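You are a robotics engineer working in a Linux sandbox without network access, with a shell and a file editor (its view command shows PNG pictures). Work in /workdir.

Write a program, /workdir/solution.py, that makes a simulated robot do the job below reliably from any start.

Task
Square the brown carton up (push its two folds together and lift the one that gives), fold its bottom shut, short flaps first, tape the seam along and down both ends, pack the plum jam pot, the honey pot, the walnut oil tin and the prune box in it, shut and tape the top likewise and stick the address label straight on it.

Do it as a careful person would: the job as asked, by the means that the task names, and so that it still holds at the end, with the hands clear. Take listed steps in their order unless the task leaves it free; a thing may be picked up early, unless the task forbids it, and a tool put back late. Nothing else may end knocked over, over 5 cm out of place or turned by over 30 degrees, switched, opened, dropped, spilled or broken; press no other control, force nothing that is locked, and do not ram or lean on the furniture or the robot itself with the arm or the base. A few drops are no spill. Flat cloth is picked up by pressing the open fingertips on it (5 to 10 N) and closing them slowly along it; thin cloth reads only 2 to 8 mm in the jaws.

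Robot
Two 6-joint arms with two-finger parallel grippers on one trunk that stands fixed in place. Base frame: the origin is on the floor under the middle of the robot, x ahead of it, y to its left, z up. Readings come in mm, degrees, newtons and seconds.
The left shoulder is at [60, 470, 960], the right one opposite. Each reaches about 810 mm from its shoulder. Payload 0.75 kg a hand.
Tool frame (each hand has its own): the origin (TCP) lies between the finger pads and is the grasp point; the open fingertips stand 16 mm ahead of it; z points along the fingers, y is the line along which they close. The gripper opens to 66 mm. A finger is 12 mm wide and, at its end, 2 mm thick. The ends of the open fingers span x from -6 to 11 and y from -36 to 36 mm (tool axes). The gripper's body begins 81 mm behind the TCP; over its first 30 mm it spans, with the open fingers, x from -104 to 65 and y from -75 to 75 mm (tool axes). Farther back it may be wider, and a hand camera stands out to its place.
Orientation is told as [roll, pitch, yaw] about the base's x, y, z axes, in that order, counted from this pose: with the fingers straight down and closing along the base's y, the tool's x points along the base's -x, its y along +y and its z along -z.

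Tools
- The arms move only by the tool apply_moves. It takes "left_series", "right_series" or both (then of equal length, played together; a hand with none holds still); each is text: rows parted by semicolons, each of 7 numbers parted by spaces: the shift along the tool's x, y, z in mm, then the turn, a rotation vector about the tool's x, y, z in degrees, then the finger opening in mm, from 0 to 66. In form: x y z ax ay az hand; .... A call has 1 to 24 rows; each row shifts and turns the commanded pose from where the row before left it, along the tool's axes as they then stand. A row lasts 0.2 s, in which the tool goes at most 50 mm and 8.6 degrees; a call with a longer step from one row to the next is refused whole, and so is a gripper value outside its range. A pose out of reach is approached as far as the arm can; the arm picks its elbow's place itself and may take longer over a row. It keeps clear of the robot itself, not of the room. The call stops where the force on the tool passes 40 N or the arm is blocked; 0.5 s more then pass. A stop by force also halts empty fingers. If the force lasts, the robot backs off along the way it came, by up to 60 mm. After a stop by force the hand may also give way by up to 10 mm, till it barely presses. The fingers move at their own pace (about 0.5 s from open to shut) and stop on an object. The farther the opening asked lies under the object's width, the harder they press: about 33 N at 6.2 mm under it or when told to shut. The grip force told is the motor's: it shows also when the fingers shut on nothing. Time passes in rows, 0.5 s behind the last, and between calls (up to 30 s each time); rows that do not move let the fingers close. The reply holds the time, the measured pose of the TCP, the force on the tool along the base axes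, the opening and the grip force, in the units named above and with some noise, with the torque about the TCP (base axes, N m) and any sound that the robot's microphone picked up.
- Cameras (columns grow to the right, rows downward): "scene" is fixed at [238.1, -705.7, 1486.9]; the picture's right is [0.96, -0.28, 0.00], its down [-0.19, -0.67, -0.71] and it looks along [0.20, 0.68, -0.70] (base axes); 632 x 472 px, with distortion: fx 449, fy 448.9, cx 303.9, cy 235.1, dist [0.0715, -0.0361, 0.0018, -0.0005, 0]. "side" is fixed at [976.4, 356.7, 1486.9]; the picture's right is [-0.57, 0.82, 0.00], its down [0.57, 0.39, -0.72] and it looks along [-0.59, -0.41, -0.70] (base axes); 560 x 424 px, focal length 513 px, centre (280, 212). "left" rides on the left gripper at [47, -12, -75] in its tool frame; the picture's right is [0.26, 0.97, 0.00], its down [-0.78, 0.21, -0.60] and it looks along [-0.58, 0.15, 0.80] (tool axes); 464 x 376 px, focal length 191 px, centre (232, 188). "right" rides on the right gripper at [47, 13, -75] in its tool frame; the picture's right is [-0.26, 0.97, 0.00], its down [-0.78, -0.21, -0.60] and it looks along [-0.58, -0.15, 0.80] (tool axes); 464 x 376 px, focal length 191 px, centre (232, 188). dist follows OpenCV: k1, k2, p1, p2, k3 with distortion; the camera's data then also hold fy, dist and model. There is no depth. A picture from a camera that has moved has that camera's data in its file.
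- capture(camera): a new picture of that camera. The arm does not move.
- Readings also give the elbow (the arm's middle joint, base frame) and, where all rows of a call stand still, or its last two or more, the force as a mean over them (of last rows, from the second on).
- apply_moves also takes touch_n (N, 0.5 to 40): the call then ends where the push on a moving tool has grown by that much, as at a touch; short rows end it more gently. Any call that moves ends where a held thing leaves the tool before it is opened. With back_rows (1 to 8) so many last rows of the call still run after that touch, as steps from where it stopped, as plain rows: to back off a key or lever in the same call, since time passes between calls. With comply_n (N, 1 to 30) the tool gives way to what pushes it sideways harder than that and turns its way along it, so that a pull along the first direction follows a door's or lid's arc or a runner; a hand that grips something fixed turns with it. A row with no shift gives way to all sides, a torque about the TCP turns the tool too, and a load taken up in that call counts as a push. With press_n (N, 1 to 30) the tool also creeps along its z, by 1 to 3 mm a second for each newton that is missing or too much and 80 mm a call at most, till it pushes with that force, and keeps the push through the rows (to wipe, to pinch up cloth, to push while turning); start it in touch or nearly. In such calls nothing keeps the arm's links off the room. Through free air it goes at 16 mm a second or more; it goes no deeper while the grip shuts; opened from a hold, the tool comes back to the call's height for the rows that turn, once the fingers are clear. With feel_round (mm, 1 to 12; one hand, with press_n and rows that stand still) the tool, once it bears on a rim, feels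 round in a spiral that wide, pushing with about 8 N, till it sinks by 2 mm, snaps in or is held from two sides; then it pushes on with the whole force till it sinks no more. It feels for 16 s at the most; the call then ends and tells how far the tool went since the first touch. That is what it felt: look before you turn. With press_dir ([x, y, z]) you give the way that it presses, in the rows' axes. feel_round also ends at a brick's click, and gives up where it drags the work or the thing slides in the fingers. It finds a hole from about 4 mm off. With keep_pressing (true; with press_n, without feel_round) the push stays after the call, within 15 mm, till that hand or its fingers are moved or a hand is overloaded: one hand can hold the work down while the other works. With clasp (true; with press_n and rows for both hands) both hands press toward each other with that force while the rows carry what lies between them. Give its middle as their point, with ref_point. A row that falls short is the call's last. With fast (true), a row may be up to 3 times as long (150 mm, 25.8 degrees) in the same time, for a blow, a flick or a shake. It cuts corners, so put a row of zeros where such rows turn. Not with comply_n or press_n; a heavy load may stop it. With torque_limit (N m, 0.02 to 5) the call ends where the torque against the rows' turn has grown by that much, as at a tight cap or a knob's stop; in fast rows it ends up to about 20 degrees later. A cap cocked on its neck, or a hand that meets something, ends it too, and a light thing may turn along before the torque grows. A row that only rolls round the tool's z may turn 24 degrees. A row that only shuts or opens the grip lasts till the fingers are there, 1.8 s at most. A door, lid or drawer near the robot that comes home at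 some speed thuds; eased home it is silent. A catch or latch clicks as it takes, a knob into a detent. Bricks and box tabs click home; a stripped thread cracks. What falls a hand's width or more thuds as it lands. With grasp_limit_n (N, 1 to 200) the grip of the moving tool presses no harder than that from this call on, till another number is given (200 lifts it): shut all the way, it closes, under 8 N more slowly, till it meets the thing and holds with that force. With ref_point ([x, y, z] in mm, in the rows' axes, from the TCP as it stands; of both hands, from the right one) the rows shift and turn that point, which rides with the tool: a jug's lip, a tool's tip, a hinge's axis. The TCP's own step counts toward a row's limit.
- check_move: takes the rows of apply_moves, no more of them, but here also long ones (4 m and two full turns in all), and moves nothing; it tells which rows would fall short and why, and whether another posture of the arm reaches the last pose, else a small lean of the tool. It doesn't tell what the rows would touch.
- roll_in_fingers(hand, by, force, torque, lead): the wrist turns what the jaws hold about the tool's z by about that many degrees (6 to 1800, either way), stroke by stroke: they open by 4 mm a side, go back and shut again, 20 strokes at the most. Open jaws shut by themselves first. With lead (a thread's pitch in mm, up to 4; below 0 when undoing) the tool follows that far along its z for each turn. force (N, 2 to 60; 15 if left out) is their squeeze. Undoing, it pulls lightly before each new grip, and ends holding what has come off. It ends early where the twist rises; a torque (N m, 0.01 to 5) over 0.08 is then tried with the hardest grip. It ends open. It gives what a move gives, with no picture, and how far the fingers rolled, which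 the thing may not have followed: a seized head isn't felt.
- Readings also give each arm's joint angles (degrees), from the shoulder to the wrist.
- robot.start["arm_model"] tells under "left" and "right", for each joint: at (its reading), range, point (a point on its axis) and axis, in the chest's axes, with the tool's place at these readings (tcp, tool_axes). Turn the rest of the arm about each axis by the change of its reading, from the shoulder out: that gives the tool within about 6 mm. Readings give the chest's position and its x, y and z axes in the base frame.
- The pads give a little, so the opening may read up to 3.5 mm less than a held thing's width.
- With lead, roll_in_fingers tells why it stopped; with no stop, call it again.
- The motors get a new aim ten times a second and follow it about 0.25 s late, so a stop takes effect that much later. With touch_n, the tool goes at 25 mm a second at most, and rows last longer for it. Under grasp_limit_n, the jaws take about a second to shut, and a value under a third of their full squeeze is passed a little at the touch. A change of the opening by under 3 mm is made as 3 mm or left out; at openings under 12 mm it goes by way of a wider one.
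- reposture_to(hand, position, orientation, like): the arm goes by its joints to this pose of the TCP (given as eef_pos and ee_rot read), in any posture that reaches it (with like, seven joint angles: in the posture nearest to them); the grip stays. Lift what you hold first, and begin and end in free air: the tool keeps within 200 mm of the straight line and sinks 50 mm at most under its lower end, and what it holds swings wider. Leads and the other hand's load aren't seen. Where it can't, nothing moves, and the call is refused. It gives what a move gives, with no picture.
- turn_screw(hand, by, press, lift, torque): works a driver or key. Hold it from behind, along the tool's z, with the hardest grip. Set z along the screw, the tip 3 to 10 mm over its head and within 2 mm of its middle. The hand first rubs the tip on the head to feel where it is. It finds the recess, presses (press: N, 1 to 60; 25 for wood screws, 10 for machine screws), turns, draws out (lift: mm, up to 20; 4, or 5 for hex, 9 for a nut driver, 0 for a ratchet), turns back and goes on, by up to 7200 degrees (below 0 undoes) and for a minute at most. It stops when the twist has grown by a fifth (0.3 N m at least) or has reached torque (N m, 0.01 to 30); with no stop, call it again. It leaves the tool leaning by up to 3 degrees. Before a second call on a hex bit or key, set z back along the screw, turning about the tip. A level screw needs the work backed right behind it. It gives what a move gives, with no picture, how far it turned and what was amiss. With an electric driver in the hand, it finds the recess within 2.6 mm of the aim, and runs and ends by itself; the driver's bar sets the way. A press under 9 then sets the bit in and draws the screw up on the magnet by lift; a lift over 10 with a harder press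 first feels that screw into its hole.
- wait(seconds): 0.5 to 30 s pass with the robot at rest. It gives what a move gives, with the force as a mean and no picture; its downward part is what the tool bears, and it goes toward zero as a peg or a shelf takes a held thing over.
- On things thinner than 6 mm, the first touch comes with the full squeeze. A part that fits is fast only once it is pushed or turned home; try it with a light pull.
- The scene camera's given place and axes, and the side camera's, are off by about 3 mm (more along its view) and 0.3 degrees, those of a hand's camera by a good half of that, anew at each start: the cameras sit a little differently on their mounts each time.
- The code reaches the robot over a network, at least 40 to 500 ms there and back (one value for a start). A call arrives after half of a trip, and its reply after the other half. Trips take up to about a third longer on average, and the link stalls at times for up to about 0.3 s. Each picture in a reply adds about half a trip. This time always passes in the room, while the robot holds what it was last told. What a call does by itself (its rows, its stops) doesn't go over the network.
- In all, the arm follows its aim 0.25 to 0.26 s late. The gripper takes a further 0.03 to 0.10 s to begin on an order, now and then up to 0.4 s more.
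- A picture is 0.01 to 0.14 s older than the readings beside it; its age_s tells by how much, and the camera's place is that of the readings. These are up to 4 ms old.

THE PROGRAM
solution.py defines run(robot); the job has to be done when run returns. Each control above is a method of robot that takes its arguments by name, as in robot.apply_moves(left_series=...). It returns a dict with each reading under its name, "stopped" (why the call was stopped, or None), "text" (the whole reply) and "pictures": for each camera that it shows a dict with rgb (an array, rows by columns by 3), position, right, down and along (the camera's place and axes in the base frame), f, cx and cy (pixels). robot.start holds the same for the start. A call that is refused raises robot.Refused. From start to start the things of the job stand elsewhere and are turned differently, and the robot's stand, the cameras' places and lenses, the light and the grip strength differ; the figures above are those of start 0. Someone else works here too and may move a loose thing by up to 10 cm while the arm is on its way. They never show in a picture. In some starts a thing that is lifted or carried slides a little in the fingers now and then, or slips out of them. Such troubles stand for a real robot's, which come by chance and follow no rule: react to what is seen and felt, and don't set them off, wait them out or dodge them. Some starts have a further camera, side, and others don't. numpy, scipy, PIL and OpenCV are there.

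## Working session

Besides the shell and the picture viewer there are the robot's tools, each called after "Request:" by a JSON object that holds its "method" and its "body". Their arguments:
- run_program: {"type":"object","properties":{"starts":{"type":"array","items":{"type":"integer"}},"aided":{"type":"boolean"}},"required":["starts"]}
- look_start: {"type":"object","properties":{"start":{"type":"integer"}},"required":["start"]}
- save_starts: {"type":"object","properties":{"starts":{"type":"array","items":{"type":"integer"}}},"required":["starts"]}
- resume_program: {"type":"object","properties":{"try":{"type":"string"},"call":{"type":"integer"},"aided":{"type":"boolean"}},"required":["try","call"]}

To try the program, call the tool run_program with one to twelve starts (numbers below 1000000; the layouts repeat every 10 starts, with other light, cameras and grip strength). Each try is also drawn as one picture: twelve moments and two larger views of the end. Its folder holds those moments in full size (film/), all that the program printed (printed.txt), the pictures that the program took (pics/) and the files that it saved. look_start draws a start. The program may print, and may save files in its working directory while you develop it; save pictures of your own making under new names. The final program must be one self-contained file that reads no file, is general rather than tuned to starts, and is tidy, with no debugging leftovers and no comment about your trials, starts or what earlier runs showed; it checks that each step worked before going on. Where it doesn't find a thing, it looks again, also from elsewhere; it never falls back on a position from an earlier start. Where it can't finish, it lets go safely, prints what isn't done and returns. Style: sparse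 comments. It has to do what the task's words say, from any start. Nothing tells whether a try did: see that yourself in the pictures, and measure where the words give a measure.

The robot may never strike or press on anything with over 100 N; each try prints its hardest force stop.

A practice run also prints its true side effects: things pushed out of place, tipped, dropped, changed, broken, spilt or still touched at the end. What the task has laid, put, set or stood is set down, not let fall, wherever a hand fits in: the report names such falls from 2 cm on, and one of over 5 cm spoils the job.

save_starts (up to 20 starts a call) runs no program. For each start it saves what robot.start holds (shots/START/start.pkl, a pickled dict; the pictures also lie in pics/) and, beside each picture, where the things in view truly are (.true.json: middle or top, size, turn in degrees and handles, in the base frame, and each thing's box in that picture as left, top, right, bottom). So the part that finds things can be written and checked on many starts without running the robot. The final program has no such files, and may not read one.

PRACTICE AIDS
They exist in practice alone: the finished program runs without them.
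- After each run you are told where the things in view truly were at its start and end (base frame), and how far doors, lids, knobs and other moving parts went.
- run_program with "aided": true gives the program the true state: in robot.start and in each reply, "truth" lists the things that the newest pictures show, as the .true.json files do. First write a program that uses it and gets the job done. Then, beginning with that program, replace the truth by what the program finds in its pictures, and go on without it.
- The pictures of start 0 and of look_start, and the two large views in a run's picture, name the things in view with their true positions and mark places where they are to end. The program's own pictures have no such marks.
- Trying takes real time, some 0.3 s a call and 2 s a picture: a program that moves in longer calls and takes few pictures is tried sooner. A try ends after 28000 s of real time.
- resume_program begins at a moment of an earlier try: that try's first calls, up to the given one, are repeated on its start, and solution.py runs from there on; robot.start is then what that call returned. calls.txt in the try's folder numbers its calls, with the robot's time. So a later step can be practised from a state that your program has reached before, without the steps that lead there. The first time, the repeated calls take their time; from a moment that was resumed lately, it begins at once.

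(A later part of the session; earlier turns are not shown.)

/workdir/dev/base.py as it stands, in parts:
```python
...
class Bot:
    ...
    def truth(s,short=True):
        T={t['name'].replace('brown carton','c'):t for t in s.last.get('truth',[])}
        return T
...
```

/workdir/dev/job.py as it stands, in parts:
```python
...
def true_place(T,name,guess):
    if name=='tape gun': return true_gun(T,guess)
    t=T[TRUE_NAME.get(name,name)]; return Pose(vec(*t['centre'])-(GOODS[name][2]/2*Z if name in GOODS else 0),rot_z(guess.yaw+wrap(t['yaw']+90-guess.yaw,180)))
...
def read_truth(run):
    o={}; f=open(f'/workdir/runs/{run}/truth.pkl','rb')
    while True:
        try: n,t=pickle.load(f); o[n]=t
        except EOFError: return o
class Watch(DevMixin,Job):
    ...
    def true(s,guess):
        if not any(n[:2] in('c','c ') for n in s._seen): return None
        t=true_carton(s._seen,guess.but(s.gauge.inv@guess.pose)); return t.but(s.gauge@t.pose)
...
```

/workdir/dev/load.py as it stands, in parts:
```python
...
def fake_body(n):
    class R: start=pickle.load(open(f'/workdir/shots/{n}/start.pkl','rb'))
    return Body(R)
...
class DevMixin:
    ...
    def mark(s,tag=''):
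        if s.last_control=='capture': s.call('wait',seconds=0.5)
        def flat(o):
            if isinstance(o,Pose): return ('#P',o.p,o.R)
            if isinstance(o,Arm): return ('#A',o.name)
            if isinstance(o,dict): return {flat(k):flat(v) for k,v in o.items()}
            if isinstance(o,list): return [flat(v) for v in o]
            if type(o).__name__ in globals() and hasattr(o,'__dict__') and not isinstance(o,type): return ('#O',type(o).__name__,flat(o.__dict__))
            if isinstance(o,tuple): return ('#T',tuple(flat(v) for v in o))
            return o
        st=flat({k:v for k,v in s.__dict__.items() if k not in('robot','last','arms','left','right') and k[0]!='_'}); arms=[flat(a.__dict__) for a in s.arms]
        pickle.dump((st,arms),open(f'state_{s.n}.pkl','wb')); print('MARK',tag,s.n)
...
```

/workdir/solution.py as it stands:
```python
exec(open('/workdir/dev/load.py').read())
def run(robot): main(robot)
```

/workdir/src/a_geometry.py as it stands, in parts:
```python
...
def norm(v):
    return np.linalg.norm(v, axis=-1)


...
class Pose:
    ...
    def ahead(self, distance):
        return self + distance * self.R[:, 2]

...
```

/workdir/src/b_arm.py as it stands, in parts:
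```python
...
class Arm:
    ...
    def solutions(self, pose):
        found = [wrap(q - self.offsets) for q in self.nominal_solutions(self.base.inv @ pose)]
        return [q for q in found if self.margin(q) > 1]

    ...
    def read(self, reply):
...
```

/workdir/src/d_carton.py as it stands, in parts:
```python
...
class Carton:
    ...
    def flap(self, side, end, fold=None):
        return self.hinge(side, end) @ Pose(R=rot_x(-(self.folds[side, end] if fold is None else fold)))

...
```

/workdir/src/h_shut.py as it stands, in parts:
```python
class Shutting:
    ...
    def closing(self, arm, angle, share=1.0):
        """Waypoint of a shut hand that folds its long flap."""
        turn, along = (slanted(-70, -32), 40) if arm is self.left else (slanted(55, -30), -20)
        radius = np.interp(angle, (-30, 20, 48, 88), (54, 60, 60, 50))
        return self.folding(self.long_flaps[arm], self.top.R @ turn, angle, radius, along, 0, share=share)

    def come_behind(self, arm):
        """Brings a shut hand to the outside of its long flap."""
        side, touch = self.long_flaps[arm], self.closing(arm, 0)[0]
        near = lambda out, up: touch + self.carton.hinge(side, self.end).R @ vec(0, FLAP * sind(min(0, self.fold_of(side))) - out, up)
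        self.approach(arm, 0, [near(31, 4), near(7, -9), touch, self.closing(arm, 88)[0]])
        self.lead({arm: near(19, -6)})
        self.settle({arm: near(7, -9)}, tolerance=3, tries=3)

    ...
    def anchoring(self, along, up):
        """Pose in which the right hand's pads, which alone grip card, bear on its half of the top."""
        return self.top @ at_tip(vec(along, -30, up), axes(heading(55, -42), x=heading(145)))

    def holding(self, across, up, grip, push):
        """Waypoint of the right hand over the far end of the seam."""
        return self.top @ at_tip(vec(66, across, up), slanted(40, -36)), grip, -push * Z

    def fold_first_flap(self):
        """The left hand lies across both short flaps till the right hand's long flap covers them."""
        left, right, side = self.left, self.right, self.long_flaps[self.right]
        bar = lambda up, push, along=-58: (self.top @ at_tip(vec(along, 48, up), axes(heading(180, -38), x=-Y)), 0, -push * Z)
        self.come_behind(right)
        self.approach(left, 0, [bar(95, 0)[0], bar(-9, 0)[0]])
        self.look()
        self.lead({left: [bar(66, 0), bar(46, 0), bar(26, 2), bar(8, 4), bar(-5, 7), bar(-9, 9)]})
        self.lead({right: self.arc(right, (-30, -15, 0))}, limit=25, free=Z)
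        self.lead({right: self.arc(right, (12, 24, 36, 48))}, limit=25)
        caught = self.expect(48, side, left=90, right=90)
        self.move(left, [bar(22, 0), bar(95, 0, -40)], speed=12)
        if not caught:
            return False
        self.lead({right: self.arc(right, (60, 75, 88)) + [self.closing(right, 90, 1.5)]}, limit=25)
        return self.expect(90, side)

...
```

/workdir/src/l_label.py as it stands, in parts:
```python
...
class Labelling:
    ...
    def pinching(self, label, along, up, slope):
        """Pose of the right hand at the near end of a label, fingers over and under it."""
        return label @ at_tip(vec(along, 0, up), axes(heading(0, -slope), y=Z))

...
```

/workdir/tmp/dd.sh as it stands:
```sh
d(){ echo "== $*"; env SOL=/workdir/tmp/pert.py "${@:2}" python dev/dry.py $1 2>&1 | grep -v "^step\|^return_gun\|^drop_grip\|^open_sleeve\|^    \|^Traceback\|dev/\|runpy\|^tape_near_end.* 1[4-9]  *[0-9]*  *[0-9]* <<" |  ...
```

```bash
cd /workdir; python - <<'EOF'
import sys
sys.path.insert(0,'dev'); from sub import sub
sub('src/h_shut.py',
("""    def come_behind(self, arm):
        \"\"\"Brings a shut hand to the outside of its long flap.\"\"\"""","""    def come_behind(self, arm, *onward):
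        \"\"\"Brings a shut hand to the outside of its long flap, in a posture that suits the poses ahead.\"\"\""""),
("touch, self.closing(arm, 88)[0]])","touch, self.closing(arm, 88)[0], *onward])"),
("        self.come_behind(right)\n","        self.come_behind(right, self.anchoring(-20, 4), self.holding(0, 7, OPEN, 0)[0])\n"))
EOF
. tmp/dd.sh; d 1 FORCE=is_taped,expect6
cat > tmp/lb.py <<'EOF'
exec(open('/workdir/dev/load.py').read())
for layout in range(20):
    T={}
    for f in _g.glob(f'/workdir/shots/{layout}/pics/*.true.json'):
        for t in json.load(open(f))['things']: T[t['name']]=t
    if 'address label' not in T: print(layout,'-'); continue
    L=true_place(T,'label',Pose()); b=Job.__new__(Job); A=fake_body(layout).right
    o=[]
    for sl in (30,40):
      for each in ((-72,60),(-68,0),(-43,0),(-50,110)):
        P=b.pinching(L,*each,sl); q=[q for q in A.solutions(P) if q[4]<0]; w=P.ahead(-A.hand).p-A.shoulder
        if each[1]==0 and each[0]<-50 or each[1]==60: o.append(f'{norm(w):.0f} {q[0].round().astype(int) if q else None}')
    print(layout,L.p,round(L.yaw),' | '.join(o))
print(A.range)
EOF
python tmp/lb.py; tail -n 3 runs/079_start*/dev.txt | cut -c1-150 | grep -v "^$" | head -50
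```

```text
== 1 FORCE=is_taped,expect6
forced expect press_seam ('front', 'back')
back_off             1    56  138   40   40   86    8  177   77   77 <<
dry ok 680 calls
0 [ 397. -390.  815.] 10 92 [ 22 -13 174  15 -41  84] | 100 [ 21  23 172  10 -75  93] | 122 [ 19 -23 168  26 -16  71] | 114 [ 19   6 170  10 -45  89]
1 [ 410. -340.  815.] 0 158 [ 54  -2 161  68 -50  67] | 163 [ 53  20 160  53 -60  90] | 178 [ 49 -10 157  82 -35  45] | 173 [ 48   9 158  57 -42  76]
2 [ 410. -340.  815.] 0 158 [ 54  -2 161  68 -49  67] | 163 [ 53  19 160  54 -60  89] | 178 [ 49 -10 157  82 -35  45] | 173 [ 48   9 158  57 -42  76]
3 [ 410. -340.  815.] 0 158 [ 54  -2 161  68 -50  67] | 163 [ 53  20 160  53 -60  90] | 178 [ 49 -10 157  82 -35  46] | 173 [ 48   9 158  57 -42  76]
4 [ 410. -340.  815.] 0 158 [ 54  -2 161  68 -50  67] | 163 [ 53  20 160  53 -60  90] | 178 [ 49 -10 157  82 -35  46] | 173 [ 48   9 158  57 -42  76]
5 [ 432. -349.  815.] 6 149 [ 39  -4 163  43 -43  74] | 155 [ 38  20 162  31 -61  91] | 174 [ 35 -11 158  59 -25  53] | 169 [ 34   9 159  34 -40  81]
6 [ 413. -366.  815.] 17 112 [ 14  -9 170  -4 -41  92] | 119 [ 14  21 169  -3 -70  89] | 141 [ 14 -18 164  -7 -17  95] | 135 [ 14   7 165  -3 -42  91]
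7 [ 496. -357.  815.] 3 204 [ 29   4 152  37 -39  73] | 209 [ 28  21 151  28 -52  85] | 228 [ 26  -1 147  54 -22  53] | 226 [ 26  14 147  33 -33  77]
8 [ 518. -339.  815.] -17 294 [ 44  14 133  84 -50  52] | 297 [ 44  26 133  74 -52  66] | 308 [ 41  10 130  98 -41  34] | 306 [ 40  21 131  84 -40  52]
9 [ 530. -350.  815.] -10 270 [ 37  11 138  68 -43  57] | 274 [ 37  25 137  57 -49  73] | 289 [ 34   8 134  86 -32  36] | 287 [ 33  19 135  67 -35  58]
10 [ 397. -390.  815.] 10 92 [ 22 -13 174  15 -41  84] | 100 [ 21  23 172  10 -75  93] | 122 [ 19 -23 168  26 -16  71] | 114 [ 19   6 170  10 -45  89]
11 [ 410. -340.  815.] 0 158 [ 54  -2 161  68 -50  67] | 163 [ 53  20 160  53 -60  90] | 178 [ 49 -10 157  82 -35  45] | 173 [ 48   9 158  57 -42  76]
12 [ 410. -340.  815.] 0 158 [ 54  -2 161  68 -50  67] | 163 [ 53  20 160  54 -60  89] | 178 [ 49 -10 157  82 -35  45] | 173 [ 48   9 158  57 -42  76]
13 [ 410. -340.  815.] 0 158 [ 54  -2 161  68 -49  67] | 163 [ 53  20 160  54 -60  89] | 178 [ 49 -10 157  82 -35  45] | 173 [ 48   9 158  57 -42  76]
14 [ 410. -340.  815.] 0 158 [ 54  -2 161  68 -50  67] | 163 [ 53  20 160  54 -60  90] | 178 [ 49 -10 157  82 -35  45] | 173 [ 48   9 158  57 -42  76]
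15 [ 432. -349.  815.] 6 149 [ 39  -4 163  43 -43  74] | 155 [ 38  20 162  31 -61  91] | 174 [ 35 -11 158  59 -25  53] | 169 [ 34   9 159  34 -40  81]
16 [ 413. -366.  815.] 17 112 [ 14  -9 170  -4 -41  92] | 119 [ 14  21 169  -3 -70  89] | 141 [ 14 -18 164  -7 -17  95] | 135 [ 14   7 166  -3 -42  91]
17 [ 496. -357.  815.] 3 204 [ 29   4 152  37 -39  73] | 209 [ 28  21 151  28 -52  85] | 228 [ 26  -1 147  54 -22  53] | 226 [ 26  14 147  33 -33  77]
18 [ 518. -339.  815.] -17 294 [ 44  14 133  84 -50  52] | 297 [ 44  26 133  74 -52  66] | 308 [ 41  10 130  98 -41  34] | 306 [ 40  21 131  84 -40  52]
19 [ 530. -350.  815.] -10 270 [ 37  11 138  68 -43  57] | 274 [ 37  25 137  57 -49  73] | 289 [ 34   8 134  86 -32  36] | 287 [ 33  19 135  67 -35  58]
[[-175.  175.]
 [-104.   70.]
 [   2.  178.]
 [-175.  175.]
 [-105.  126.]
 [-175.  175.]]
==> runs/079_start0/dev.txt <==
  File "/workdir/src/e_travel.py", line 94, in travel
    raise Failure(f'the {arm.name} arm finds no way to {np.round(poses[0].p)}')
==> runs/079_start1/dev.txt <==
  File "/workdir/src/e_travel.py", line 94, in travel
    raise Failure(f'the {arm.name} arm finds no way to {np.round(poses[0].p)}')
==> runs/079_start2/dev.txt <==
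  File "/workdir/src/e_travel.py", line 94, in travel
    raise Failure(f'the {arm.name} arm finds no way to {np.round(poses[0].p)}')
==> runs/079_start3/dev.txt <==
L807 lay_label:41 q0.49 n121 f1 0.3s err[-2.4, 2.5, 0.3] yaw-0.4 tilt0 sh-0.5 {'rt': -7} worst10 BAD
      p[394.5  36.3 792.2] az48.8 up[0.0, -0.0, 1.0] sh87 ft=90 fb=89 bt=90 bb=90 lt=90 lb=96 rt=90 rb=88
MARK 8 labelling real2275 cpu39 808
==> runs/079_start4/dev.txt <==
L801 lay_label:41 q0.51 n137 f1 0.3s err[-2.9, 1.8, 0.2] yaw-0.6 tilt0 sh-1.1  worst7 
      p[400.9  24.7 792.2] az48.7 up[0.0, -0.0, 1.0] sh88 ft=90 fb=91 bt=90 bb=96 lt=90 lb=89 rt=90 rb=94
MARK 8 labelling real2326 cpu40 802
==> runs/079_start5/dev.txt <==
  File "/workdir/src/e_travel.py", line 94, in travel
    raise Failure(f'the {arm.name} arm finds no way to {np.round(poses[0].p)}')
==> runs/079_start6/dev.txt <==
  File "/workdir/src/b_arm.py", line 261, in follow
    raise Failure(f'the {arm.name} hand cannot reach {np.round(goal.p)}')
==> runs/079_start7/dev.txt <==
  File "/workdir/src/e_travel.py", line 94, in travel
    raise Failure(f'the {arm.name} arm finds no way to {np.round(poses[0].p)}')
==> runs/079_start8/dev.txt <==
  File "/workdir/src/f_sight.py", line 135, in close_in
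    raise Failure(f'the {name} does not stay in sight')
==> runs/079_start9/dev.txt <==
L807 lay_label:41 q0.51 n143 f1 0.3s err[-1.9, 0.6, 0.1] yaw-0.4 tilt0 sh-0.5 {'lt': -9} worst11 BAD
      p[396.6  29.5 792.2] az56.6 up[-0.0, 0.0, 1.0] sh87 ft=90 fb=90 bt=90 bb=87 lt=90 lb=85 rt=90 rb=92
MARK 8 labelling real2265 cpu37 808
```

```bash
cd /workdir; sed -i "s/if k not in('robot','last','arms','left','right')/if k not in('robot','last','arms','left','right','pictures')/" dev/load.py; grep -c "'pictures')" dev/load.py; df -h /workdir | tail -1; du -sh runs; du -sh runs/079_start3
python dev/dry.py 6 | tail -12
```

```text
1
/dev/vda        252G  4.8G   77G   6% /
2.9G	runs
206M	runs/079_start3
step               calls  q2 L,R  margin   |q4|   gap  furniture
open_sleeve         32    74   78   14   37   12   17   24    2   75 <<
take_gun             5    50   70    7   30   54   36   77   77   77 <<
tape_near_end       19    59   70   44   30   44   36   16   55   77 <<
return_gun           7    48   87    6   55   63   61  251    0   77 <<
drop_grip            2    50   87    6   55   63   61  351    0   77 <<
take_gun             5    50   66    7   20   54   41   77   77   77 <<
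tape_near_end       20    56   66   33   20   44   41   16   47   77 <<
return_gun           6    48   85    6   44   63   64  221    0   77 <<
drop_grip            2    50   85    6   44   63   64  288    0   77 <<
back_off             1    56  138   40   40   86    8  177   77   77 <<
dry ok 564 calls
```

Request:
{"method": "run_program", "body": {"starts": [20,21,22,23,24,25,26,27,28,29,30,36], "aided": true}}

```text
start 20: the program ran to its end; ended at 259 s after 181 calls; force stops 4, the hardest at 40 N; side effects: pk carton front bottom is still touched; pk carton left bottom is still touched; picture: runs/084_start20/film.png
truly, at the start (base frame, mm): brown carton middle [469.0, 26.0, 742.0], turned -91.0 degrees; plum jam pot middle [469.0, 216.0, 771.0], turned -115.0 degrees; brown carton inside top [424.0, 26.0, 818.0], turned -91.0 degrees; honey pot middle [355.0, 342.0, 771.0], turned 12.0 degrees; walnut oil tin middle [372.0, 255.0, 770.0], turned -86.0 degrees; prune box middle [448.0, 350.0, 760.0], turned 174.0 degrees; address label middle [397.0, -390.0, 815.0], turned -80.0 degrees; brown carton back bottom flap middle [378.0, -123.0, 751.0], turned to 0.0 degrees (shut 90.0, open 0.0); brown carton front bottom flap middle [380.0, 27.0, 742.0], turned to 0.0 degrees (shut 90.0, open 0.0); brown carton back wall middle [467.0, -124.0, 751.0], turned to 178.0 degrees (shut 90.0, open 0.0); brown carton left bottom flap middle [384.0, 62.0, 748.0], turned to 0.0 degrees (shut 90.0, open 0.0); brown carton left wall middle [469.0, 61.0, 748.0], turned to 2.0 degrees (shut 90.0, open 0.0); brown carton back top flap middle [556.0, -125.0, 751.0], turned to 0.0 degrees (shut 90.0, open 0.0); brown carton left top flap middle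 [554.0, 60.0, 748.0], turned to 0.0 degrees (shut 90.0, open 0.0); brown carton front top flap middle [558.0, 25.0, 742.0], turned to 0.0 degrees (shut 90.0, open 0.0); red tape gun middle [702.0, 214.0, 769.0], turned -85.0 degrees
truly, at the end (base frame, mm): brown carton middle [334.0, 190.0, 865.0], turned -84.0 degrees; plum jam pot middle [451.0, 281.0, 771.0], turned -155.0 degrees; brown carton inside top [368.0, 194.0, 947.0], turned -84.0 degrees; honey pot middle [347.0, 362.0, 771.0], turned 17.0 degrees; walnut oil tin middle [355.0, 314.0, 770.0], turned -62.0 degrees; prune box middle [448.0, 350.0, 760.0], turned 174.0 degrees; address label middle [397.0, -390.0, 815.0], turned -80.0 degrees; brown carton front bottom flap middle [275.0, 185.0, 931.0], turned to -11.3 degrees (shut 90.0, open 0.0); brown carton left bottom flap middle [299.0, 227.0, 947.0], turned to 0.0 degrees (shut 90.0, open 0.0); brown carton back bottom flap middle [337.0, 47.0, 970.0], turned to -11.0 degrees (shut 90.0, open 0.0); brown carton right bottom flap middle [315.0, 5.0, 946.0], turned to -5.1 degrees (shut 90.0, open 0.0); brown carton left wall middle [350.0, 231.0, 880.0], turned to 16.3 degrees (shut 90.0, open 0.0); brown carton back wall middle [384.0, 51.0, 895.0], turned to 163.7 degrees (shut 90.0, open 0.0); brown carton right wall middle [368.0, 10.0, 881.0], turned to 16.3 degrees (shut 90.0, open 0.0); brown carton front top flap middle [388.0, 194.0, 795.0], turned to 0.5 degrees (shut 90.0, open 0.0); brown carton left top flap middle [401.0, 234.0, 812.0], turned to 0.3 degrees (shut 90.0, open 0.0)
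truly, parts that move: brown carton back bottom flap turns from 90 (shut) to 0 (open) degrees: 0 at the start, -91 to 3.5 on the way, -11 at the end; brown carton front bottom flap turns from 90 (shut) to 0 (open) degrees: 0 at the start, -15.7 to 3.7 on the way, -11.3 at the end; brown carton back wall turns from 90 (shut) to 0 (open) degrees: 178 at the start, 60 to 178 on the way, 163.7 at the end; brown carton left bottom flap turns from 90 (shut) to 0 (open) degrees: 0 at the start, -8.8 to 2.4 on the way, 0 at the end; brown carton left wall turns from 90 (shut) to 0 (open) degrees: 2 at the start, 2 to 120 on the way, 16.3 at the end; brown carton back top flap turns from 90 (shut) to 0 (open) degrees: 0 at the start, -2.2 to 0 on the way, -1 at the end; brown carton left top flap turns from 90 (shut) to 0 (open) degrees: 0 at the start, -2.2 to 0.3 on the way, 0.3 at the end; brown carton front top flap turns from 90 (shut) to 0 (open) degrees: 0 at the start, 0 to 6 on the way, 0.5 at the end
FAILED square the carton up at 168: Failure('the left arm was stopped on its way')

start 21: the program ran to its end; ended at 551 s after 317 calls; force stops 0; side effects: none; picture: runs/084_start21/film.png
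truly, at the start (base frame, mm): plum jam pot middle [363.0, 393.0, 771.0], turned -31.0 degrees; brown carton inside top [428.0, 35.0, 818.0], turned -90.0 degrees; honey pot middle [386.0, 303.0, 771.0], turned -84.0 degrees; walnut oil tin middle [534.0, 261.0, 770.0], turned -46.0 degrees; prune box middle [548.0, 369.0, 760.0], turned -64.0 degrees; address label middle [410.0, -340.0, 815.0], turned -90.0 degrees; brown carton back bottom flap middle [384.0, -115.0, 751.0], turned to 0.0 degrees (shut 90.0, open 0.0); brown carton front bottom flap middle [384.0, 35.0, 742.0], turned to 0.0 degrees (shut 90.0, open 0.0); brown carton left bottom flap middle [388.0, 70.0, 748.0], turned to 0.0 degrees (shut 90.0, open 0.0); brown carton back wall middle [473.0, -115.0, 751.0], turned to 178.0 degrees (shut 90.0, open 0.0); brown carton left wall middle [473.0, 70.0, 748.0], turned to 2.0 degrees (shut 90.0, open 0.0); brown carton back top flap middle [562.0, -115.0, 751.0], turned to 0.0 degrees (shut 90.0, open 0.0); brown carton left top flap middle [558.0, 70.0, 748.0], turned to 0.0 degrees (shut 90.0, open 0.0); brown carton front top flap middle [562.0, 35.0, 742.0], turned to 0.0 degrees (shut 90.0, open 0.0); label feeder middle [436.0, -340.0, 777.0], turned -90.0 degrees
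truly, at the end (base frame, mm): brown carton middle [443.0, 51.0, 742.0], turned -84.0 degrees; plum jam pot middle [363.0, 393.0, 771.0], turned -31.0 degrees; brown carton inside top [399.0, 46.0, 819.0], turned -84.0 degrees; honey pot middle [386.0, 303.0, 771.0], turned -84.0 degrees; walnut oil tin middle [534.0, 261.0, 770.0], turned -46.0 degrees; prune box middle [548.0, 369.0, 760.0], turned -64.0 degrees; address label middle [410.0, -340.0, 815.0], turned -90.0 degrees; brown carton back bottom flap middle [373.0, -27.0, 905.0], turned to -43.2 degrees (shut 90.0, open 0.0); brown carton back wall middle [451.0, -19.0, 878.0], turned to 118.0 degrees (shut 90.0, open 0.0); brown carton right bottom flap middle [375.0, -108.0, 807.0], turned to -6.5 degrees (shut 90.0, open 0.0); brown carton right wall middle [459.0, -95.0, 809.0], turned to 62.0 degrees (shut 90.0, open 0.0); brown carton back top flap middle [539.0, -10.0, 878.0], turned to -0.8 degrees (shut 90.0, open 0.0); brown carton left bottom flap middle [351.0, 118.0, 811.0], turned to -0.1 degrees (shut 90.0, open 0.0); brown carton left wall middle [435.0, 127.0, 811.0], turned to 62.0 degrees (shut 90.0, open 0.0); brown carton right top flap middle [543.0, -86.0, 809.0], turned to 1.3 degrees (shut 90.0, open 0.0); brown carton left top flap middle [520.0, 136.0, 811.0], turned to -1.3 degrees (shut 90.0, open 0.0)
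truly, parts that move: brown carton back bottom flap turns from 90 (shut) to 0 (open) degrees: 0 at the start, -93.7 to 0 on the way, -43.2 at the end; brown carton front bottom flap turns from 90 (shut) to 0 (open) degrees: 0 at the start, -4.3 to 5.1 on the way, -0.5 at the end; brown carton left bottom flap turns from 90 (shut) to 0 (open) degrees: 0 at the start, -0.1 to 0 on the way, -0.1 at the end; brown carton back wall turns from 90 (shut) to 0 (open) degrees: 178 at the start, 58.6 to 178 on the way, 118 at the end; brown carton left wall turns from 90 (shut) to 0 (open) degrees: 2 at the start, 2 to 121.4 on the way, 62 at the end; brown carton back top flap turns from 90 (shut) to 0 (open) degrees: 0 at the start, -2.2 to 0 on the way, -0.8 at the end; brown carton left top flap turns from 90 (shut) to 0 (open) degrees: 0 at the start, -2.2 to 0 on the way, -1.3 at the end; brown carton front top flap turns from 90 (shut) to 0 (open) degrees: 0 at the start, 0 to 6 on the way, 1.9 at the end
FAILED square the carton up at 309: Failure('the carton does not open')

start 22: the program ran to its end; ended at 494 s after 317 calls; force stops 0; side effects: none; picture: runs/084_start22/film.png
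truly, at the start (base frame, mm): brown carton middle [473.0, 35.0, 742.0], turned -90.0 degrees; plum jam pot middle [564.0, 254.0, 771.0], turned 180.0 degrees; brown carton inside top [428.0, 35.0, 818.0], turned -90.0 degrees; honey pot middle [377.0, 349.0, 771.0], turned -55.0 degrees; walnut oil tin middle [460.0, 241.0, 770.0], turned -15.0 degrees; prune box middle [555.0, 368.0, 760.0], turned 44.0 degrees; address label middle [410.0, -340.0, 815.0], turned -90.0 degrees; brown carton left bottom flap middle [388.0, 70.0, 748.0], turned to 0.0 degrees (shut 90.0, open 0.0); brown carton left wall middle [473.0, 70.0, 748.0], turned to 2.0 degrees (shut 90.0, open 0.0); brown carton front bottom flap middle [384.0, 35.0, 742.0], turned to 0.0 degrees (shut 90.0, open 0.0); brown carton left top flap middle [558.0, 70.0, 748.0], turned to 0.0 degrees (shut 90.0, open 0.0); brown carton back bottom flap middle [384.0, -115.0, 751.0], turned to 0.0 degrees (shut 90.0, open 0.0); red tape gun middle [677.0, 211.0, 769.0], turned -90.0 degrees; brown carton right bottom flap middle [388.0, -150.0, 744.0], turned to -0.0 degrees (shut 90.0, open 0.0); brown carton front top flap middle [562.0, 35.0, 742.0], turned to 0.0 degrees (shut 90.0, open 0.0); brown carton back wall middle [473.0, -115.0, 751.0], turned to 178.0 degrees (shut 90.0, open 0.0)
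truly, at the end (base frame, mm): brown carton middle [440.0, 51.0, 742.0], turned -82.0 degrees; plum jam pot middle [564.0, 254.0, 771.0], turned 180.0 degrees; brown carton inside top [396.0, 44.0, 819.0], turned -82.0 degrees; honey pot middle [377.0, 349.0, 771.0], turned -55.0 degrees; walnut oil tin middle [454.0, 264.0, 770.0], turned -10.0 degrees; prune box middle [555.0, 368.0, 760.0], turned 44.0 degrees; address label middle [410.0, -340.0, 815.0], turned -90.0 degrees; brown carton back bottom flap middle [373.0, -33.0, 902.0], turned to -42.2 degrees (shut 90.0, open 0.0); brown carton back wall middle [451.0, -21.0, 877.0], turned to 119.1 degrees (shut 90.0, open 0.0); brown carton right bottom flap middle [378.0, -108.0, 808.0], turned to 0.4 degrees (shut 90.0, open 0.0); brown carton right wall middle [462.0, -96.0, 808.0], turned to 60.9 degrees (shut 90.0, open 0.0); brown carton back top flap middle [539.0, -8.0, 877.0], turned to -0.8 degrees (shut 90.0, open 0.0); brown carton left bottom flap middle [345.0, 113.0, 811.0], turned to -0.8 degrees (shut 90.0, open 0.0); brown carton left wall middle [429.0, 125.0, 810.0], turned to 60.9 degrees (shut 90.0, open 0.0); brown carton right top flap middle [546.0, -83.0, 809.0], turned to 1.3 degrees (shut 90.0, open 0.0); brown carton left top flap middle [513.0, 138.0, 810.0], turned to -0.5 degrees (shut 90.0, open 0.0)
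truly, parts that move: brown carton left bottom flap turns from 90 (shut) to 0 (open) degrees: 0 at the start, -0.8 to 0 on the way, -0.8 at the end; brown carton left wall turns from 90 (shut) to 0 (open) degrees: 2 at the start, 2 to 120.5 on the way, 60.9 at the end; brown carton front bottom flap turns from 90 (shut) to 0 (open) degrees: 0 at the start, -6 to 6.6 on the way, -0.2 at the end; brown carton left top flap turns from 90 (shut) to 0 (open) degrees: 0 at the start, -3 to 0 on the way, -0.5 at the end; brown carton back bottom flap turns from 90 (shut) to 0 (open) degrees: 0 at the start, -91.6 to 0 on the way, -42.2 at the end; brown carton right bottom flap turns from 90 (shut) to 0 (open) degrees: -0 at the start, -16.6 to 0.4 on the way, 0.4 at the end; brown carton front top flap turns from 90 (shut) to 0 (open) degrees: 0 at the start, 0 to 6.1 on the way, 1.4 at the end; brown carton back wall turns from 90 (shut) to 0 (open) degrees: 178 at the start, 59.5 to 178 on the way, 119.1 at the end
FAILED square the carton up at 309: Failure('the carton does not open')

start 23: the program ran to its end; ended at 285 s after 178 calls; force stops 2, the hardest at 40 N; side effects: none; picture: runs/084_start23/film.png
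truly, at the start (base frame, mm): brown carton middle [473.0, 35.0, 742.0], turned -90.0 degrees; plum jam pot middle [407.0, 255.0, 771.0], turned -152.0 degrees; brown carton inside top [428.0, 35.0, 818.0], turned -90.0 degrees; honey pot middle [384.0, 364.0, 771.0], turned 133.0 degrees; walnut oil tin middle [505.0, 248.0, 770.0], turned 145.0 degrees; prune box middle [498.0, 345.0, 760.0], turned 54.0 degrees; address label middle [410.0, -340.0, 815.0], turned -90.0 degrees; brown carton back bottom flap middle [384.0, -115.0, 751.0], turned to 0.0 degrees (shut 90.0, open 0.0); brown carton front bottom flap middle [384.0, 35.0, 742.0], turned to 0.0 degrees (shut 90.0, open 0.0); brown carton right bottom flap middle [388.0, -150.0, 744.0], turned to -0.0 degrees (shut 90.0, open 0.0); brown carton left bottom flap middle [388.0, 70.0, 748.0], turned to 0.0 degrees (shut 90.0, open 0.0); brown carton back wall middle [473.0, -115.0, 751.0], turned to 178.0 degrees (shut 90.0, open 0.0); brown carton right wall middle [473.0, -150.0, 744.0], turned to 2.0 degrees (shut 90.0, open 0.0); brown carton left wall middle [473.0, 70.0, 748.0], turned to 2.0 degrees (shut 90.0, open 0.0); brown carton back top flap middle [562.0, -115.0, 751.0], turned to 0.0 degrees (shut 90.0, open 0.0); red tape gun middle [677.0, 211.0, 769.0], turned -90.0 degrees
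truly, at the end (base frame, mm): brown carton middle [479.0, 58.0, 742.0], turned -89.0 degrees; plum jam pot middle [392.0, 319.0, 771.0], turned 176.0 degrees; brown carton inside top [435.0, 57.0, 818.0], turned -89.0 degrees; honey pot middle [382.0, 370.0, 771.0], turned 131.0 degrees; walnut oil tin middle [490.0, 277.0, 770.0], turned 110.0 degrees; prune box middle [499.0, 346.0, 760.0], turned 56.0 degrees; address label middle [410.0, -340.0, 815.0], turned -90.0 degrees; brown carton back bottom flap middle [397.0, -52.0, 867.0], turned to -27.2 degrees (shut 90.0, open 0.0); brown carton back wall middle [481.0, -50.0, 849.0], turned to 136.2 degrees (shut 90.0, open 0.0); brown carton right bottom flap middle [397.0, -110.0, 793.0], turned to -3.0 degrees (shut 90.0, open 0.0); brown carton left bottom flap middle [393.0, 114.0, 797.0], turned to -0.7 degrees (shut 90.0, open 0.0); brown carton right wall middle [482.0, -108.0, 794.0], turned to 43.8 degrees (shut 90.0, open 0.0); brown carton back top flap middle [570.0, -49.0, 850.0], turned to -0.9 degrees (shut 90.0, open 0.0); brown carton left wall middle [478.0, 115.0, 797.0], turned to 43.8 degrees (shut 90.0, open 0.0); brown carton front bottom flap middle [390.0, 56.0, 742.0], turned to 0.5 degrees (shut 90.0, open 0.0); brown carton right top flap middle [567.0, -105.0, 795.0], turned to 1.1 degrees (shut 90.0, open 0.0)
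truly, parts that move: brown carton back bottom flap turns from 90 (shut) to 0 (open) degrees: 0 at the start, -94.5 to 0 on the way, -27.2 at the end; brown carton front bottom flap turns from 90 (shut) to 0 (open) degrees: 0 at the start, -12.8 to 4.2 on the way, 0.5 at the end; brown carton right bottom flap turns from 90 (shut) to 0 (open) degrees: -0 at the start, -17.2 to -0 on the way, -3 at the end; brown carton left bottom flap turns from 90 (shut) to 0 (open) degrees: 0 at the start, -1.8 to 0 on the way, -0.7 at the end; brown carton back wall turns from 90 (shut) to 0 (open) degrees: 178 at the start, 60.2 to 178 on the way, 136.2 at the end; brown carton right wall turns from 90 (shut) to 0 (open) degrees: 2 at the start, 2 to 119.8 on the way, 43.8 at the end; brown carton left wall turns from 90 (shut) to 0 (open) degrees: 2 at the start, 2 to 119.8 on the way, 43.8 at the end; brown carton back top flap turns from 90 (shut) to 0 (open) degrees: 0 at the start, -2.7 to 0 on the way, -0.9 at the end
FAILED square the carton up at 168: Failure('the left arm was stopped on its way')

start 24: the program ran to its end; ended at 649 s after 332 calls; force stops 0; side effects: none; picture: runs/084_start24/film.png
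truly, at the start (base frame, mm): brown carton middle [473.0, 35.0, 742.0], turned -90.0 degrees; plum jam pot middle [413.0, 262.0, 771.0], turned 138.0 degrees; brown carton inside top [428.0, 35.0, 818.0], turned -90.0 degrees; honey pot middle [371.0, 371.0, 771.0], turned 111.0 degrees; walnut oil tin middle [539.0, 235.0, 770.0], turned -114.0 degrees; prune box middle [555.0, 368.0, 760.0], turned -115.0 degrees; address label middle [410.0, -340.0, 815.0], turned -90.0 degrees; brown carton back bottom flap middle [384.0, -115.0, 751.0], turned to 0.0 degrees (shut 90.0, open 0.0); brown carton front bottom flap middle [384.0, 35.0, 742.0], turned to 0.0 degrees (shut 90.0, open 0.0); brown carton left bottom flap middle [388.0, 70.0, 748.0], turned to 0.0 degrees (shut 90.0, open 0.0); brown carton right bottom flap middle [388.0, -150.0, 744.0], turned to -0.0 degrees (shut 90.0, open 0.0); brown carton left wall middle [473.0, 70.0, 748.0], turned to 2.0 degrees (shut 90.0, open 0.0); brown carton back wall middle [473.0, -115.0, 751.0], turned to 178.0 degrees (shut 90.0, open 0.0); brown carton right wall middle [473.0, -150.0, 744.0], turned to 2.0 degrees (shut 90.0, open 0.0); brown carton left top flap middle [558.0, 70.0, 748.0], turned to 0.0 degrees (shut 90.0, open 0.0); brown carton back top flap middle [562.0, -115.0, 751.0], turned to 0.0 degrees (shut 90.0, open 0.0)
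truly, at the end (base frame, mm): brown carton middle [439.0, 42.0, 742.0], turned -83.0 degrees; plum jam pot middle [413.0, 262.0, 771.0], turned 138.0 degrees; honey pot middle [371.0, 371.0, 771.0], turned 111.0 degrees; walnut oil tin middle [539.0, 235.0, 770.0], turned -114.0 degrees; prune box middle [555.0, 368.0, 760.0], turned -115.0 degrees; address label middle [410.0, -340.0, 815.0], turned -90.0 degrees; brown carton back bottom flap middle [369.0, -38.0, 903.0], turned to -42.1 degrees (shut 90.0, open 0.0); brown carton back wall middle [447.0, -29.0, 877.0], turned to 118.6 degrees (shut 90.0, open 0.0); brown carton right bottom flap middle [372.0, -116.0, 807.0], turned to -3.3 degrees (shut 90.0, open 0.0); brown carton right wall middle [456.0, -104.0, 809.0], turned to 61.4 degrees (shut 90.0, open 0.0); brown carton left bottom flap middle [346.0, 108.0, 811.0], turned to -0.3 degrees (shut 90.0, open 0.0); brown carton back top flap middle [536.0, -19.0, 878.0], turned to -0.8 degrees (shut 90.0, open 0.0); brown carton left wall middle [430.0, 118.0, 810.0], turned to 61.4 degrees (shut 90.0, open 0.0); brown carton right top flap middle [540.0, -94.0, 809.0], turned to 1.3 degrees (shut 90.0, open 0.0); brown carton front bottom flap middle [351.0, 32.0, 742.0], turned to 0.0 degrees (shut 90.0, open 0.0); brown carton left top flap middle [515.0, 128.0, 811.0], turned to -1.3 degrees (shut 90.0, open 0.0)
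truly, parts that move: brown carton back bottom flap turns from 90 (shut) to 0 (open) degrees: 0 at the start, -88.2 to 0 on the way, -42.1 at the end; brown carton front bottom flap turns from 90 (shut) to 0 (open) degrees: 0 at the start, -6.1 to 5.8 on the way, 0 at the end; brown carton left bottom flap turns from 90 (shut) to 0 (open) degrees: 0 at the start, -0.4 to 0 on the way, -0.3 at the end; brown carton right bottom flap turns from 90 (shut) to 0 (open) degrees: -0 at the start, -15.7 to 0.6 on the way, -3.3 at the end; brown carton left wall turns from 90 (shut) to 0 (open) degrees: 2 at the start, 2 to 120.6 on the way, 61.4 at the end; brown carton back wall turns from 90 (shut) to 0 (open) degrees: 178 at the start, 59.4 to 178 on the way, 118.6 at the end; brown carton right wall turns from 90 (shut) to 0 (open) degrees: 2 at the start, 2 to 120.6 on the way, 61.4 at the end; brown carton left top flap turns from 90 (shut) to 0 (open) degrees: 0 at the start, -1.3 to 0 on the way, -1.3 at the end
FAILED square the carton up at 324: Failure('the carton does not open')

start 25: the program ran to its end; ended at 513 s after 321 calls; force stops 0; side effects: none; picture: runs/084_start25/film.png
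truly, at the start (base frame, mm): brown carton middle [432.0, 32.0, 742.0], turned -95.0 degrees; plum jam pot middle [418.0, 238.0, 771.0], turned 26.0 degrees; brown carton inside top [387.0, 36.0, 818.0], turned -95.0 degrees; honey pot middle [361.0, 328.0, 771.0], turned -90.0 degrees; walnut oil tin middle [554.0, 285.0, 770.0], turned -103.0 degrees; prune box middle [463.0, 385.0, 760.0], turned 128.0 degrees; address label middle [432.0, -349.0, 815.0], turned -84.0 degrees; brown carton back bottom flap middle [330.0, -109.0, 751.0], turned to 0.0 degrees (shut 90.0, open 0.0); brown carton back wall middle [418.0, -117.0, 751.0], turned to 178.0 degrees (shut 90.0, open 0.0); brown carton front bottom flap middle [343.0, 40.0, 742.0], turned to 0.0 degrees (shut 90.0, open 0.0); brown carton right bottom flap middle [330.0, -145.0, 744.0], turned to -0.0 degrees (shut 90.0, open 0.0); brown carton left bottom flap middle [350.0, 75.0, 748.0], turned to 0.0 degrees (shut 90.0, open 0.0); brown carton right wall middle [415.0, -152.0, 744.0], turned to 2.0 degrees (shut 90.0, open 0.0); brown carton left wall middle [435.0, 67.0, 748.0], turned to 2.0 degrees (shut 90.0, open 0.0); brown carton back top flap middle [507.0, -125.0, 751.0], turned to 0.0 degrees (shut 90.0, open 0.0); brown carton front top flap middle [520.0, 24.0, 742.0], turned to 0.0 degrees (shut 90.0, open 0.0)
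truly, at the end (base frame, mm): brown carton middle [456.0, 41.0, 742.0], turned -84.0 degrees; plum jam pot middle [415.0, 245.0, 771.0], turned 21.0 degrees; brown carton inside top [412.0, 36.0, 819.0], turned -84.0 degrees; honey pot middle [361.0, 328.0, 771.0], turned -90.0 degrees; walnut oil tin middle [554.0, 285.0, 770.0], turned -103.0 degrees; prune box middle [463.0, 385.0, 760.0], turned 128.0 degrees; address label middle [432.0, -349.0, 815.0], turned -84.0 degrees; brown carton back bottom flap middle [385.0, -39.0, 903.0], turned to -42.9 degrees (shut 90.0, open 0.0); brown carton back wall middle [464.0, -31.0, 877.0], turned to 119.1 degrees (shut 90.0, open 0.0); brown carton right bottom flap middle [387.0, -116.0, 808.0], turned to -1.7 degrees (shut 90.0, open 0.0); brown carton right wall middle [471.0, -106.0, 808.0], turned to 60.9 degrees (shut 90.0, open 0.0); brown carton back top flap middle [552.0, -22.0, 877.0], turned to -0.9 degrees (shut 90.0, open 0.0); brown carton left bottom flap middle [364.0, 107.0, 810.0], turned to -0.2 degrees (shut 90.0, open 0.0); brown carton left wall middle [449.0, 116.0, 810.0], turned to 60.9 degrees (shut 90.0, open 0.0); brown carton right top flap middle [556.0, -97.0, 809.0], turned to 1.3 degrees (shut 90.0, open 0.0); brown carton left top flap middle [533.0, 125.0, 811.0], turned to -1.3 degrees (shut 90.0, open 0.0)
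truly, parts that move: brown carton back bottom flap turns from 90 (shut) to 0 (open) degrees: 0 at the start, -93.7 to 0 on the way, -42.9 at the end; brown carton back wall turns from 90 (shut) to 0 (open) degrees: 178 at the start, 59.6 to 178 on the way, 119.1 at the end; brown carton front bottom flap turns from 90 (shut) to 0 (open) degrees: 0 at the start, -6.1 to 5.3 on the way, -0 at the end; brown carton right bottom flap turns from 90 (shut) to 0 (open) degrees: -0 at the start, -16.2 to 0.1 on the way, -1.7 at the end; brown carton left bottom flap turns from 90 (shut) to 0 (open) degrees: 0 at the start, -0.2 to 0 on the way, -0.2 at the end; brown carton right wall turns from 90 (shut) to 0 (open) degrees: 2 at the start, 2 to 120.5 on the way, 60.9 at the end; brown carton left wall turns from 90 (shut) to 0 (open) degrees: 2 at the start, 2 to 120.4 on the way, 60.9 at the end; brown carton back top flap turns from 90 (shut) to 0 (open) degrees: 0 at the start, -2.3 to 0 on the way, -0.9 at the end
FAILED square the carton up at 313: Failure('the carton does not open')

start 26: the program ran to its end; ended at 360 s after 230 calls; force stops 0; side effects: pk carton front bottom is still touched; picture: runs/084_start26/film.png
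truly, at the start (base frame, mm): brown carton middle [437.0, 58.0, 742.0], turned -84.0 degrees; plum jam pot middle [438.0, 317.0, 771.0], turned -175.0 degrees; brown carton inside top [392.0, 54.0, 818.0], turned -84.0 degrees; honey pot middle [326.0, 291.0, 771.0], turned -158.0 degrees; walnut oil tin middle [502.0, 234.0, 770.0], turned -131.0 degrees; prune box middle [528.0, 382.0, 760.0], turned 49.0 degrees; address label middle [413.0, -366.0, 815.0], turned -73.0 degrees; brown carton back bottom flap middle [364.0, -100.0, 751.0], turned to 0.0 degrees (shut 90.0, open 0.0); brown carton front bottom flap middle [348.0, 49.0, 742.0], turned to 0.0 degrees (shut 90.0, open 0.0); brown carton left bottom flap middle [348.0, 84.0, 748.0], turned to 0.0 degrees (shut 90.0, open 0.0); brown carton right bottom flap middle [372.0, -135.0, 744.0], turned to -0.0 degrees (shut 90.0, open 0.0); brown carton back wall middle [453.0, -91.0, 751.0], turned to 178.0 degrees (shut 90.0, open 0.0); brown carton left wall middle [433.0, 93.0, 748.0], turned to 2.0 degrees (shut 90.0, open 0.0); brown carton back top flap middle [541.0, -81.0, 751.0], turned to 0.0 degrees (shut 90.0, open 0.0); brown carton left top flap middle [517.0, 102.0, 748.0], turned to 0.0 degrees (shut 90.0, open 0.0); brown carton front top flap middle [525.0, 68.0, 742.0], turned to 0.0 degrees (shut 90.0, open 0.0)
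truly, at the end (base frame, mm): brown carton middle [424.0, 28.0, 798.0], turned -90.0 degrees; plum jam pot middle [438.0, 317.0, 771.0], turned -175.0 degrees; brown carton inside top [413.0, 31.0, 886.0], turned -90.0 degrees; honey pot middle [326.0, 292.0, 771.0], turned -158.0 degrees; walnut oil tin middle [500.0, 254.0, 770.0], turned -121.0 degrees; prune box middle [528.0, 382.0, 760.0], turned 49.0 degrees; address label middle [413.0, -366.0, 815.0], turned -73.0 degrees; brown carton right bottom flap middle [355.0, -150.0, 861.0], turned to -3.1 degrees (shut 90.0, open 0.0); brown carton back bottom flap middle [370.0, -107.0, 901.0], turned to -16.1 degrees (shut 90.0, open 0.0); brown carton front bottom flap middle [341.0, 30.0, 829.0], turned to -6.5 degrees (shut 90.0, open 0.0); brown carton right wall middle [434.0, -152.0, 830.0], turned to 21.5 degrees (shut 90.0, open 0.0); brown carton back wall middle [446.0, -110.0, 857.0], turned to 158.5 degrees (shut 90.0, open 0.0); brown carton left bottom flap middle [359.0, 72.0, 858.0], turned to 0.3 degrees (shut 90.0, open 0.0); brown carton left wall middle [437.0, 70.0, 825.0], turned to 21.5 degrees (shut 90.0, open 0.0); brown carton right top flap middle [512.0, -153.0, 797.0], turned to 1.2 degrees (shut 90.0, open 0.0); brown carton back top flap middle [528.0, -111.0, 823.0], turned to -0.8 degrees (shut 90.0, open 0.0)
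truly, parts that move: brown carton back bottom flap turns from 90 (shut) to 0 (open) degrees: 0 at the start, -92.4 to 8 on the way, -16.1 at the end; brown carton front bottom flap turns from 90 (shut) to 0 (open) degrees: 0 at the start, -9.9 to 5.5 on the way, -6.5 at the end; brown carton left bottom flap turns from 90 (shut) to 0 (open) degrees: 0 at the start, -6.6 to 1.4 on the way, 0.3 at the end; brown carton right bottom flap turns from 90 (shut) to 0 (open) degrees: -0 at the start, -17.2 to -0 on the way, -3.1 at the end; brown carton back wall turns from 90 (shut) to 0 (open) degrees: 178 at the start, 58.2 to 178 on the way, 158.5 at the end; brown carton left wall turns from 90 (shut) to 0 (open) degrees: 2 at the start, 2 to 121.8 on the way, 21.5 at the end; brown carton back top flap turns from 90 (shut) to 0 (open) degrees: 0 at the start, -1.4 to 0 on the way, -0.8 at the end; brown carton left top flap turns from 90 (shut) to 0 (open) degrees: 0 at the start, -1.3 to 0 on the way, -0.2 at the end
FAILED square the carton up at 222: Failure('the right hand cannot reach [ 383. -137.  910.]')

start 27: the program ran to its end; ended at 342 s after 185 calls; force stops 3, the hardest at 40 N; side effects: pk carton front bottom is still touched; pk carton left bottom is still touched; picture: runs/084_start27/film.png
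truly, at the start (base frame, mm): brown carton middle [475.0, -4.0, 742.0], turned -83.0 degrees; plum jam pot middle [358.0, 233.0, 771.0], turned -127.0 degrees; brown carton inside top [431.0, -9.0, 818.0], turned -83.0 degrees; honey pot middle [412.0, 340.0, 771.0], turned 138.0 degrees; walnut oil tin middle [478.0, 235.0, 770.0], turned -14.0 degrees; prune box middle [559.0, 338.0, 760.0], turned -125.0 degrees; address label middle [496.0, -357.0, 815.0], turned -87.0 degrees; brown carton front bottom flap middle [387.0, -15.0, 742.0], turned to 0.0 degrees (shut 90.0, open 0.0); brown carton left bottom flap middle [386.0, 21.0, 748.0], turned to 0.0 degrees (shut 90.0, open 0.0); brown carton back bottom flap middle [404.0, -163.0, 751.0], turned to 0.0 degrees (shut 90.0, open 0.0); brown carton right bottom flap middle [413.0, -198.0, 744.0], turned to -0.0 degrees (shut 90.0, open 0.0); brown carton left wall middle [471.0, 31.0, 748.0], turned to 2.0 degrees (shut 90.0, open 0.0); brown carton back wall middle [493.0, -153.0, 751.0], turned to 178.0 degrees (shut 90.0, open 0.0); brown carton right wall middle [497.0, -188.0, 744.0], turned to 2.0 degrees (shut 90.0, open 0.0); red tape gun middle [689.0, 220.0, 769.0], turned -89.0 degrees; brown carton left top flap middle [555.0, 41.0, 748.0], turned to 0.0 degrees (shut 90.0, open 0.0)
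truly, at the end (base frame, mm): brown carton middle [337.0, 191.0, 861.0], turned -81.0 degrees; plum jam pot middle [350.0, 236.0, 771.0], turned -124.0 degrees; brown carton inside top [365.0, 201.0, 944.0], turned -81.0 degrees; honey pot middle [412.0, 340.0, 771.0], turned 138.0 degrees; walnut oil tin middle [466.0, 290.0, 770.0], turned -11.0 degrees; prune box middle [559.0, 338.0, 760.0], turned -125.0 degrees; address label middle [496.0, -357.0, 815.0], turned -87.0 degrees; brown carton front bottom flap middle [277.0, 186.0, 926.0], turned to -4.0 degrees (shut 90.0, open 0.0); brown carton left bottom flap middle [297.0, 231.0, 942.0], turned to 1.2 degrees (shut 90.0, open 0.0); brown carton back bottom flap middle [350.0, 59.0, 979.0], turned to -12.7 degrees (shut 90.0, open 0.0); brown carton right bottom flap middle [328.0, 11.0, 952.0], turned to -4.8 degrees (shut 90.0, open 0.0); brown carton left wall middle [353.0, 236.0, 878.0], turned to 21.1 degrees (shut 90.0, open 0.0); brown carton back wall middle [401.0, 62.0, 907.0], turned to 158.9 degrees (shut 90.0, open 0.0); brown carton right wall middle [385.0, 17.0, 889.0], turned to 21.1 degrees (shut 90.0, open 0.0); brown carton front top flap middle [395.0, 196.0, 794.0], turned to 1.1 degrees (shut 90.0, open 0.0); brown carton left top flap middle [409.0, 241.0, 814.0], turned to -0.6 degrees (shut 90.0, open 0.0)
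truly, parts that move: brown carton front bottom flap turns from 90 (shut) to 0 (open) degrees: 0 at the start, -15.1 to 5 on the way, -4 at the end; brown carton left bottom flap turns from 90 (shut) to 0 (open) degrees: 0 at the start, -12.6 to 1.2 on the way, 1.2 at the end; brown carton back bottom flap turns from 90 (shut) to 0 (open) degrees: 0 at the start, -92 to 2.7 on the way, -12.7 at the end; brown carton right bottom flap turns from 90 (shut) to 0 (open) degrees: -0 at the start, -16.2 to -0 on the way, -4.8 at the end; brown carton left wall turns from 90 (shut) to 0 (open) degrees: 2 at the start, 2 to 121.1 on the way, 21.1 at the end; brown carton back wall turns from 90 (shut) to 0 (open) degrees: 178 at the start, 58.9 to 178 on the way, 158.9 at the end; brown carton right wall turns from 90 (shut) to 0 (open) degrees: 2 at the start, 2 to 121.1 on the way, 21.1 at the end; brown carton left top flap turns from 90 (shut) to 0 (open) degrees: 0 at the start, -2.7 to 0 on the way, -0.6 at the end
FAILED square the carton up at 174: Failure('the left arm was stopped on its way')

start 28: the program ran to its end; ended at 577 s after 321 calls; force stops 0; side effects: none; picture: runs/084_start28/film.png
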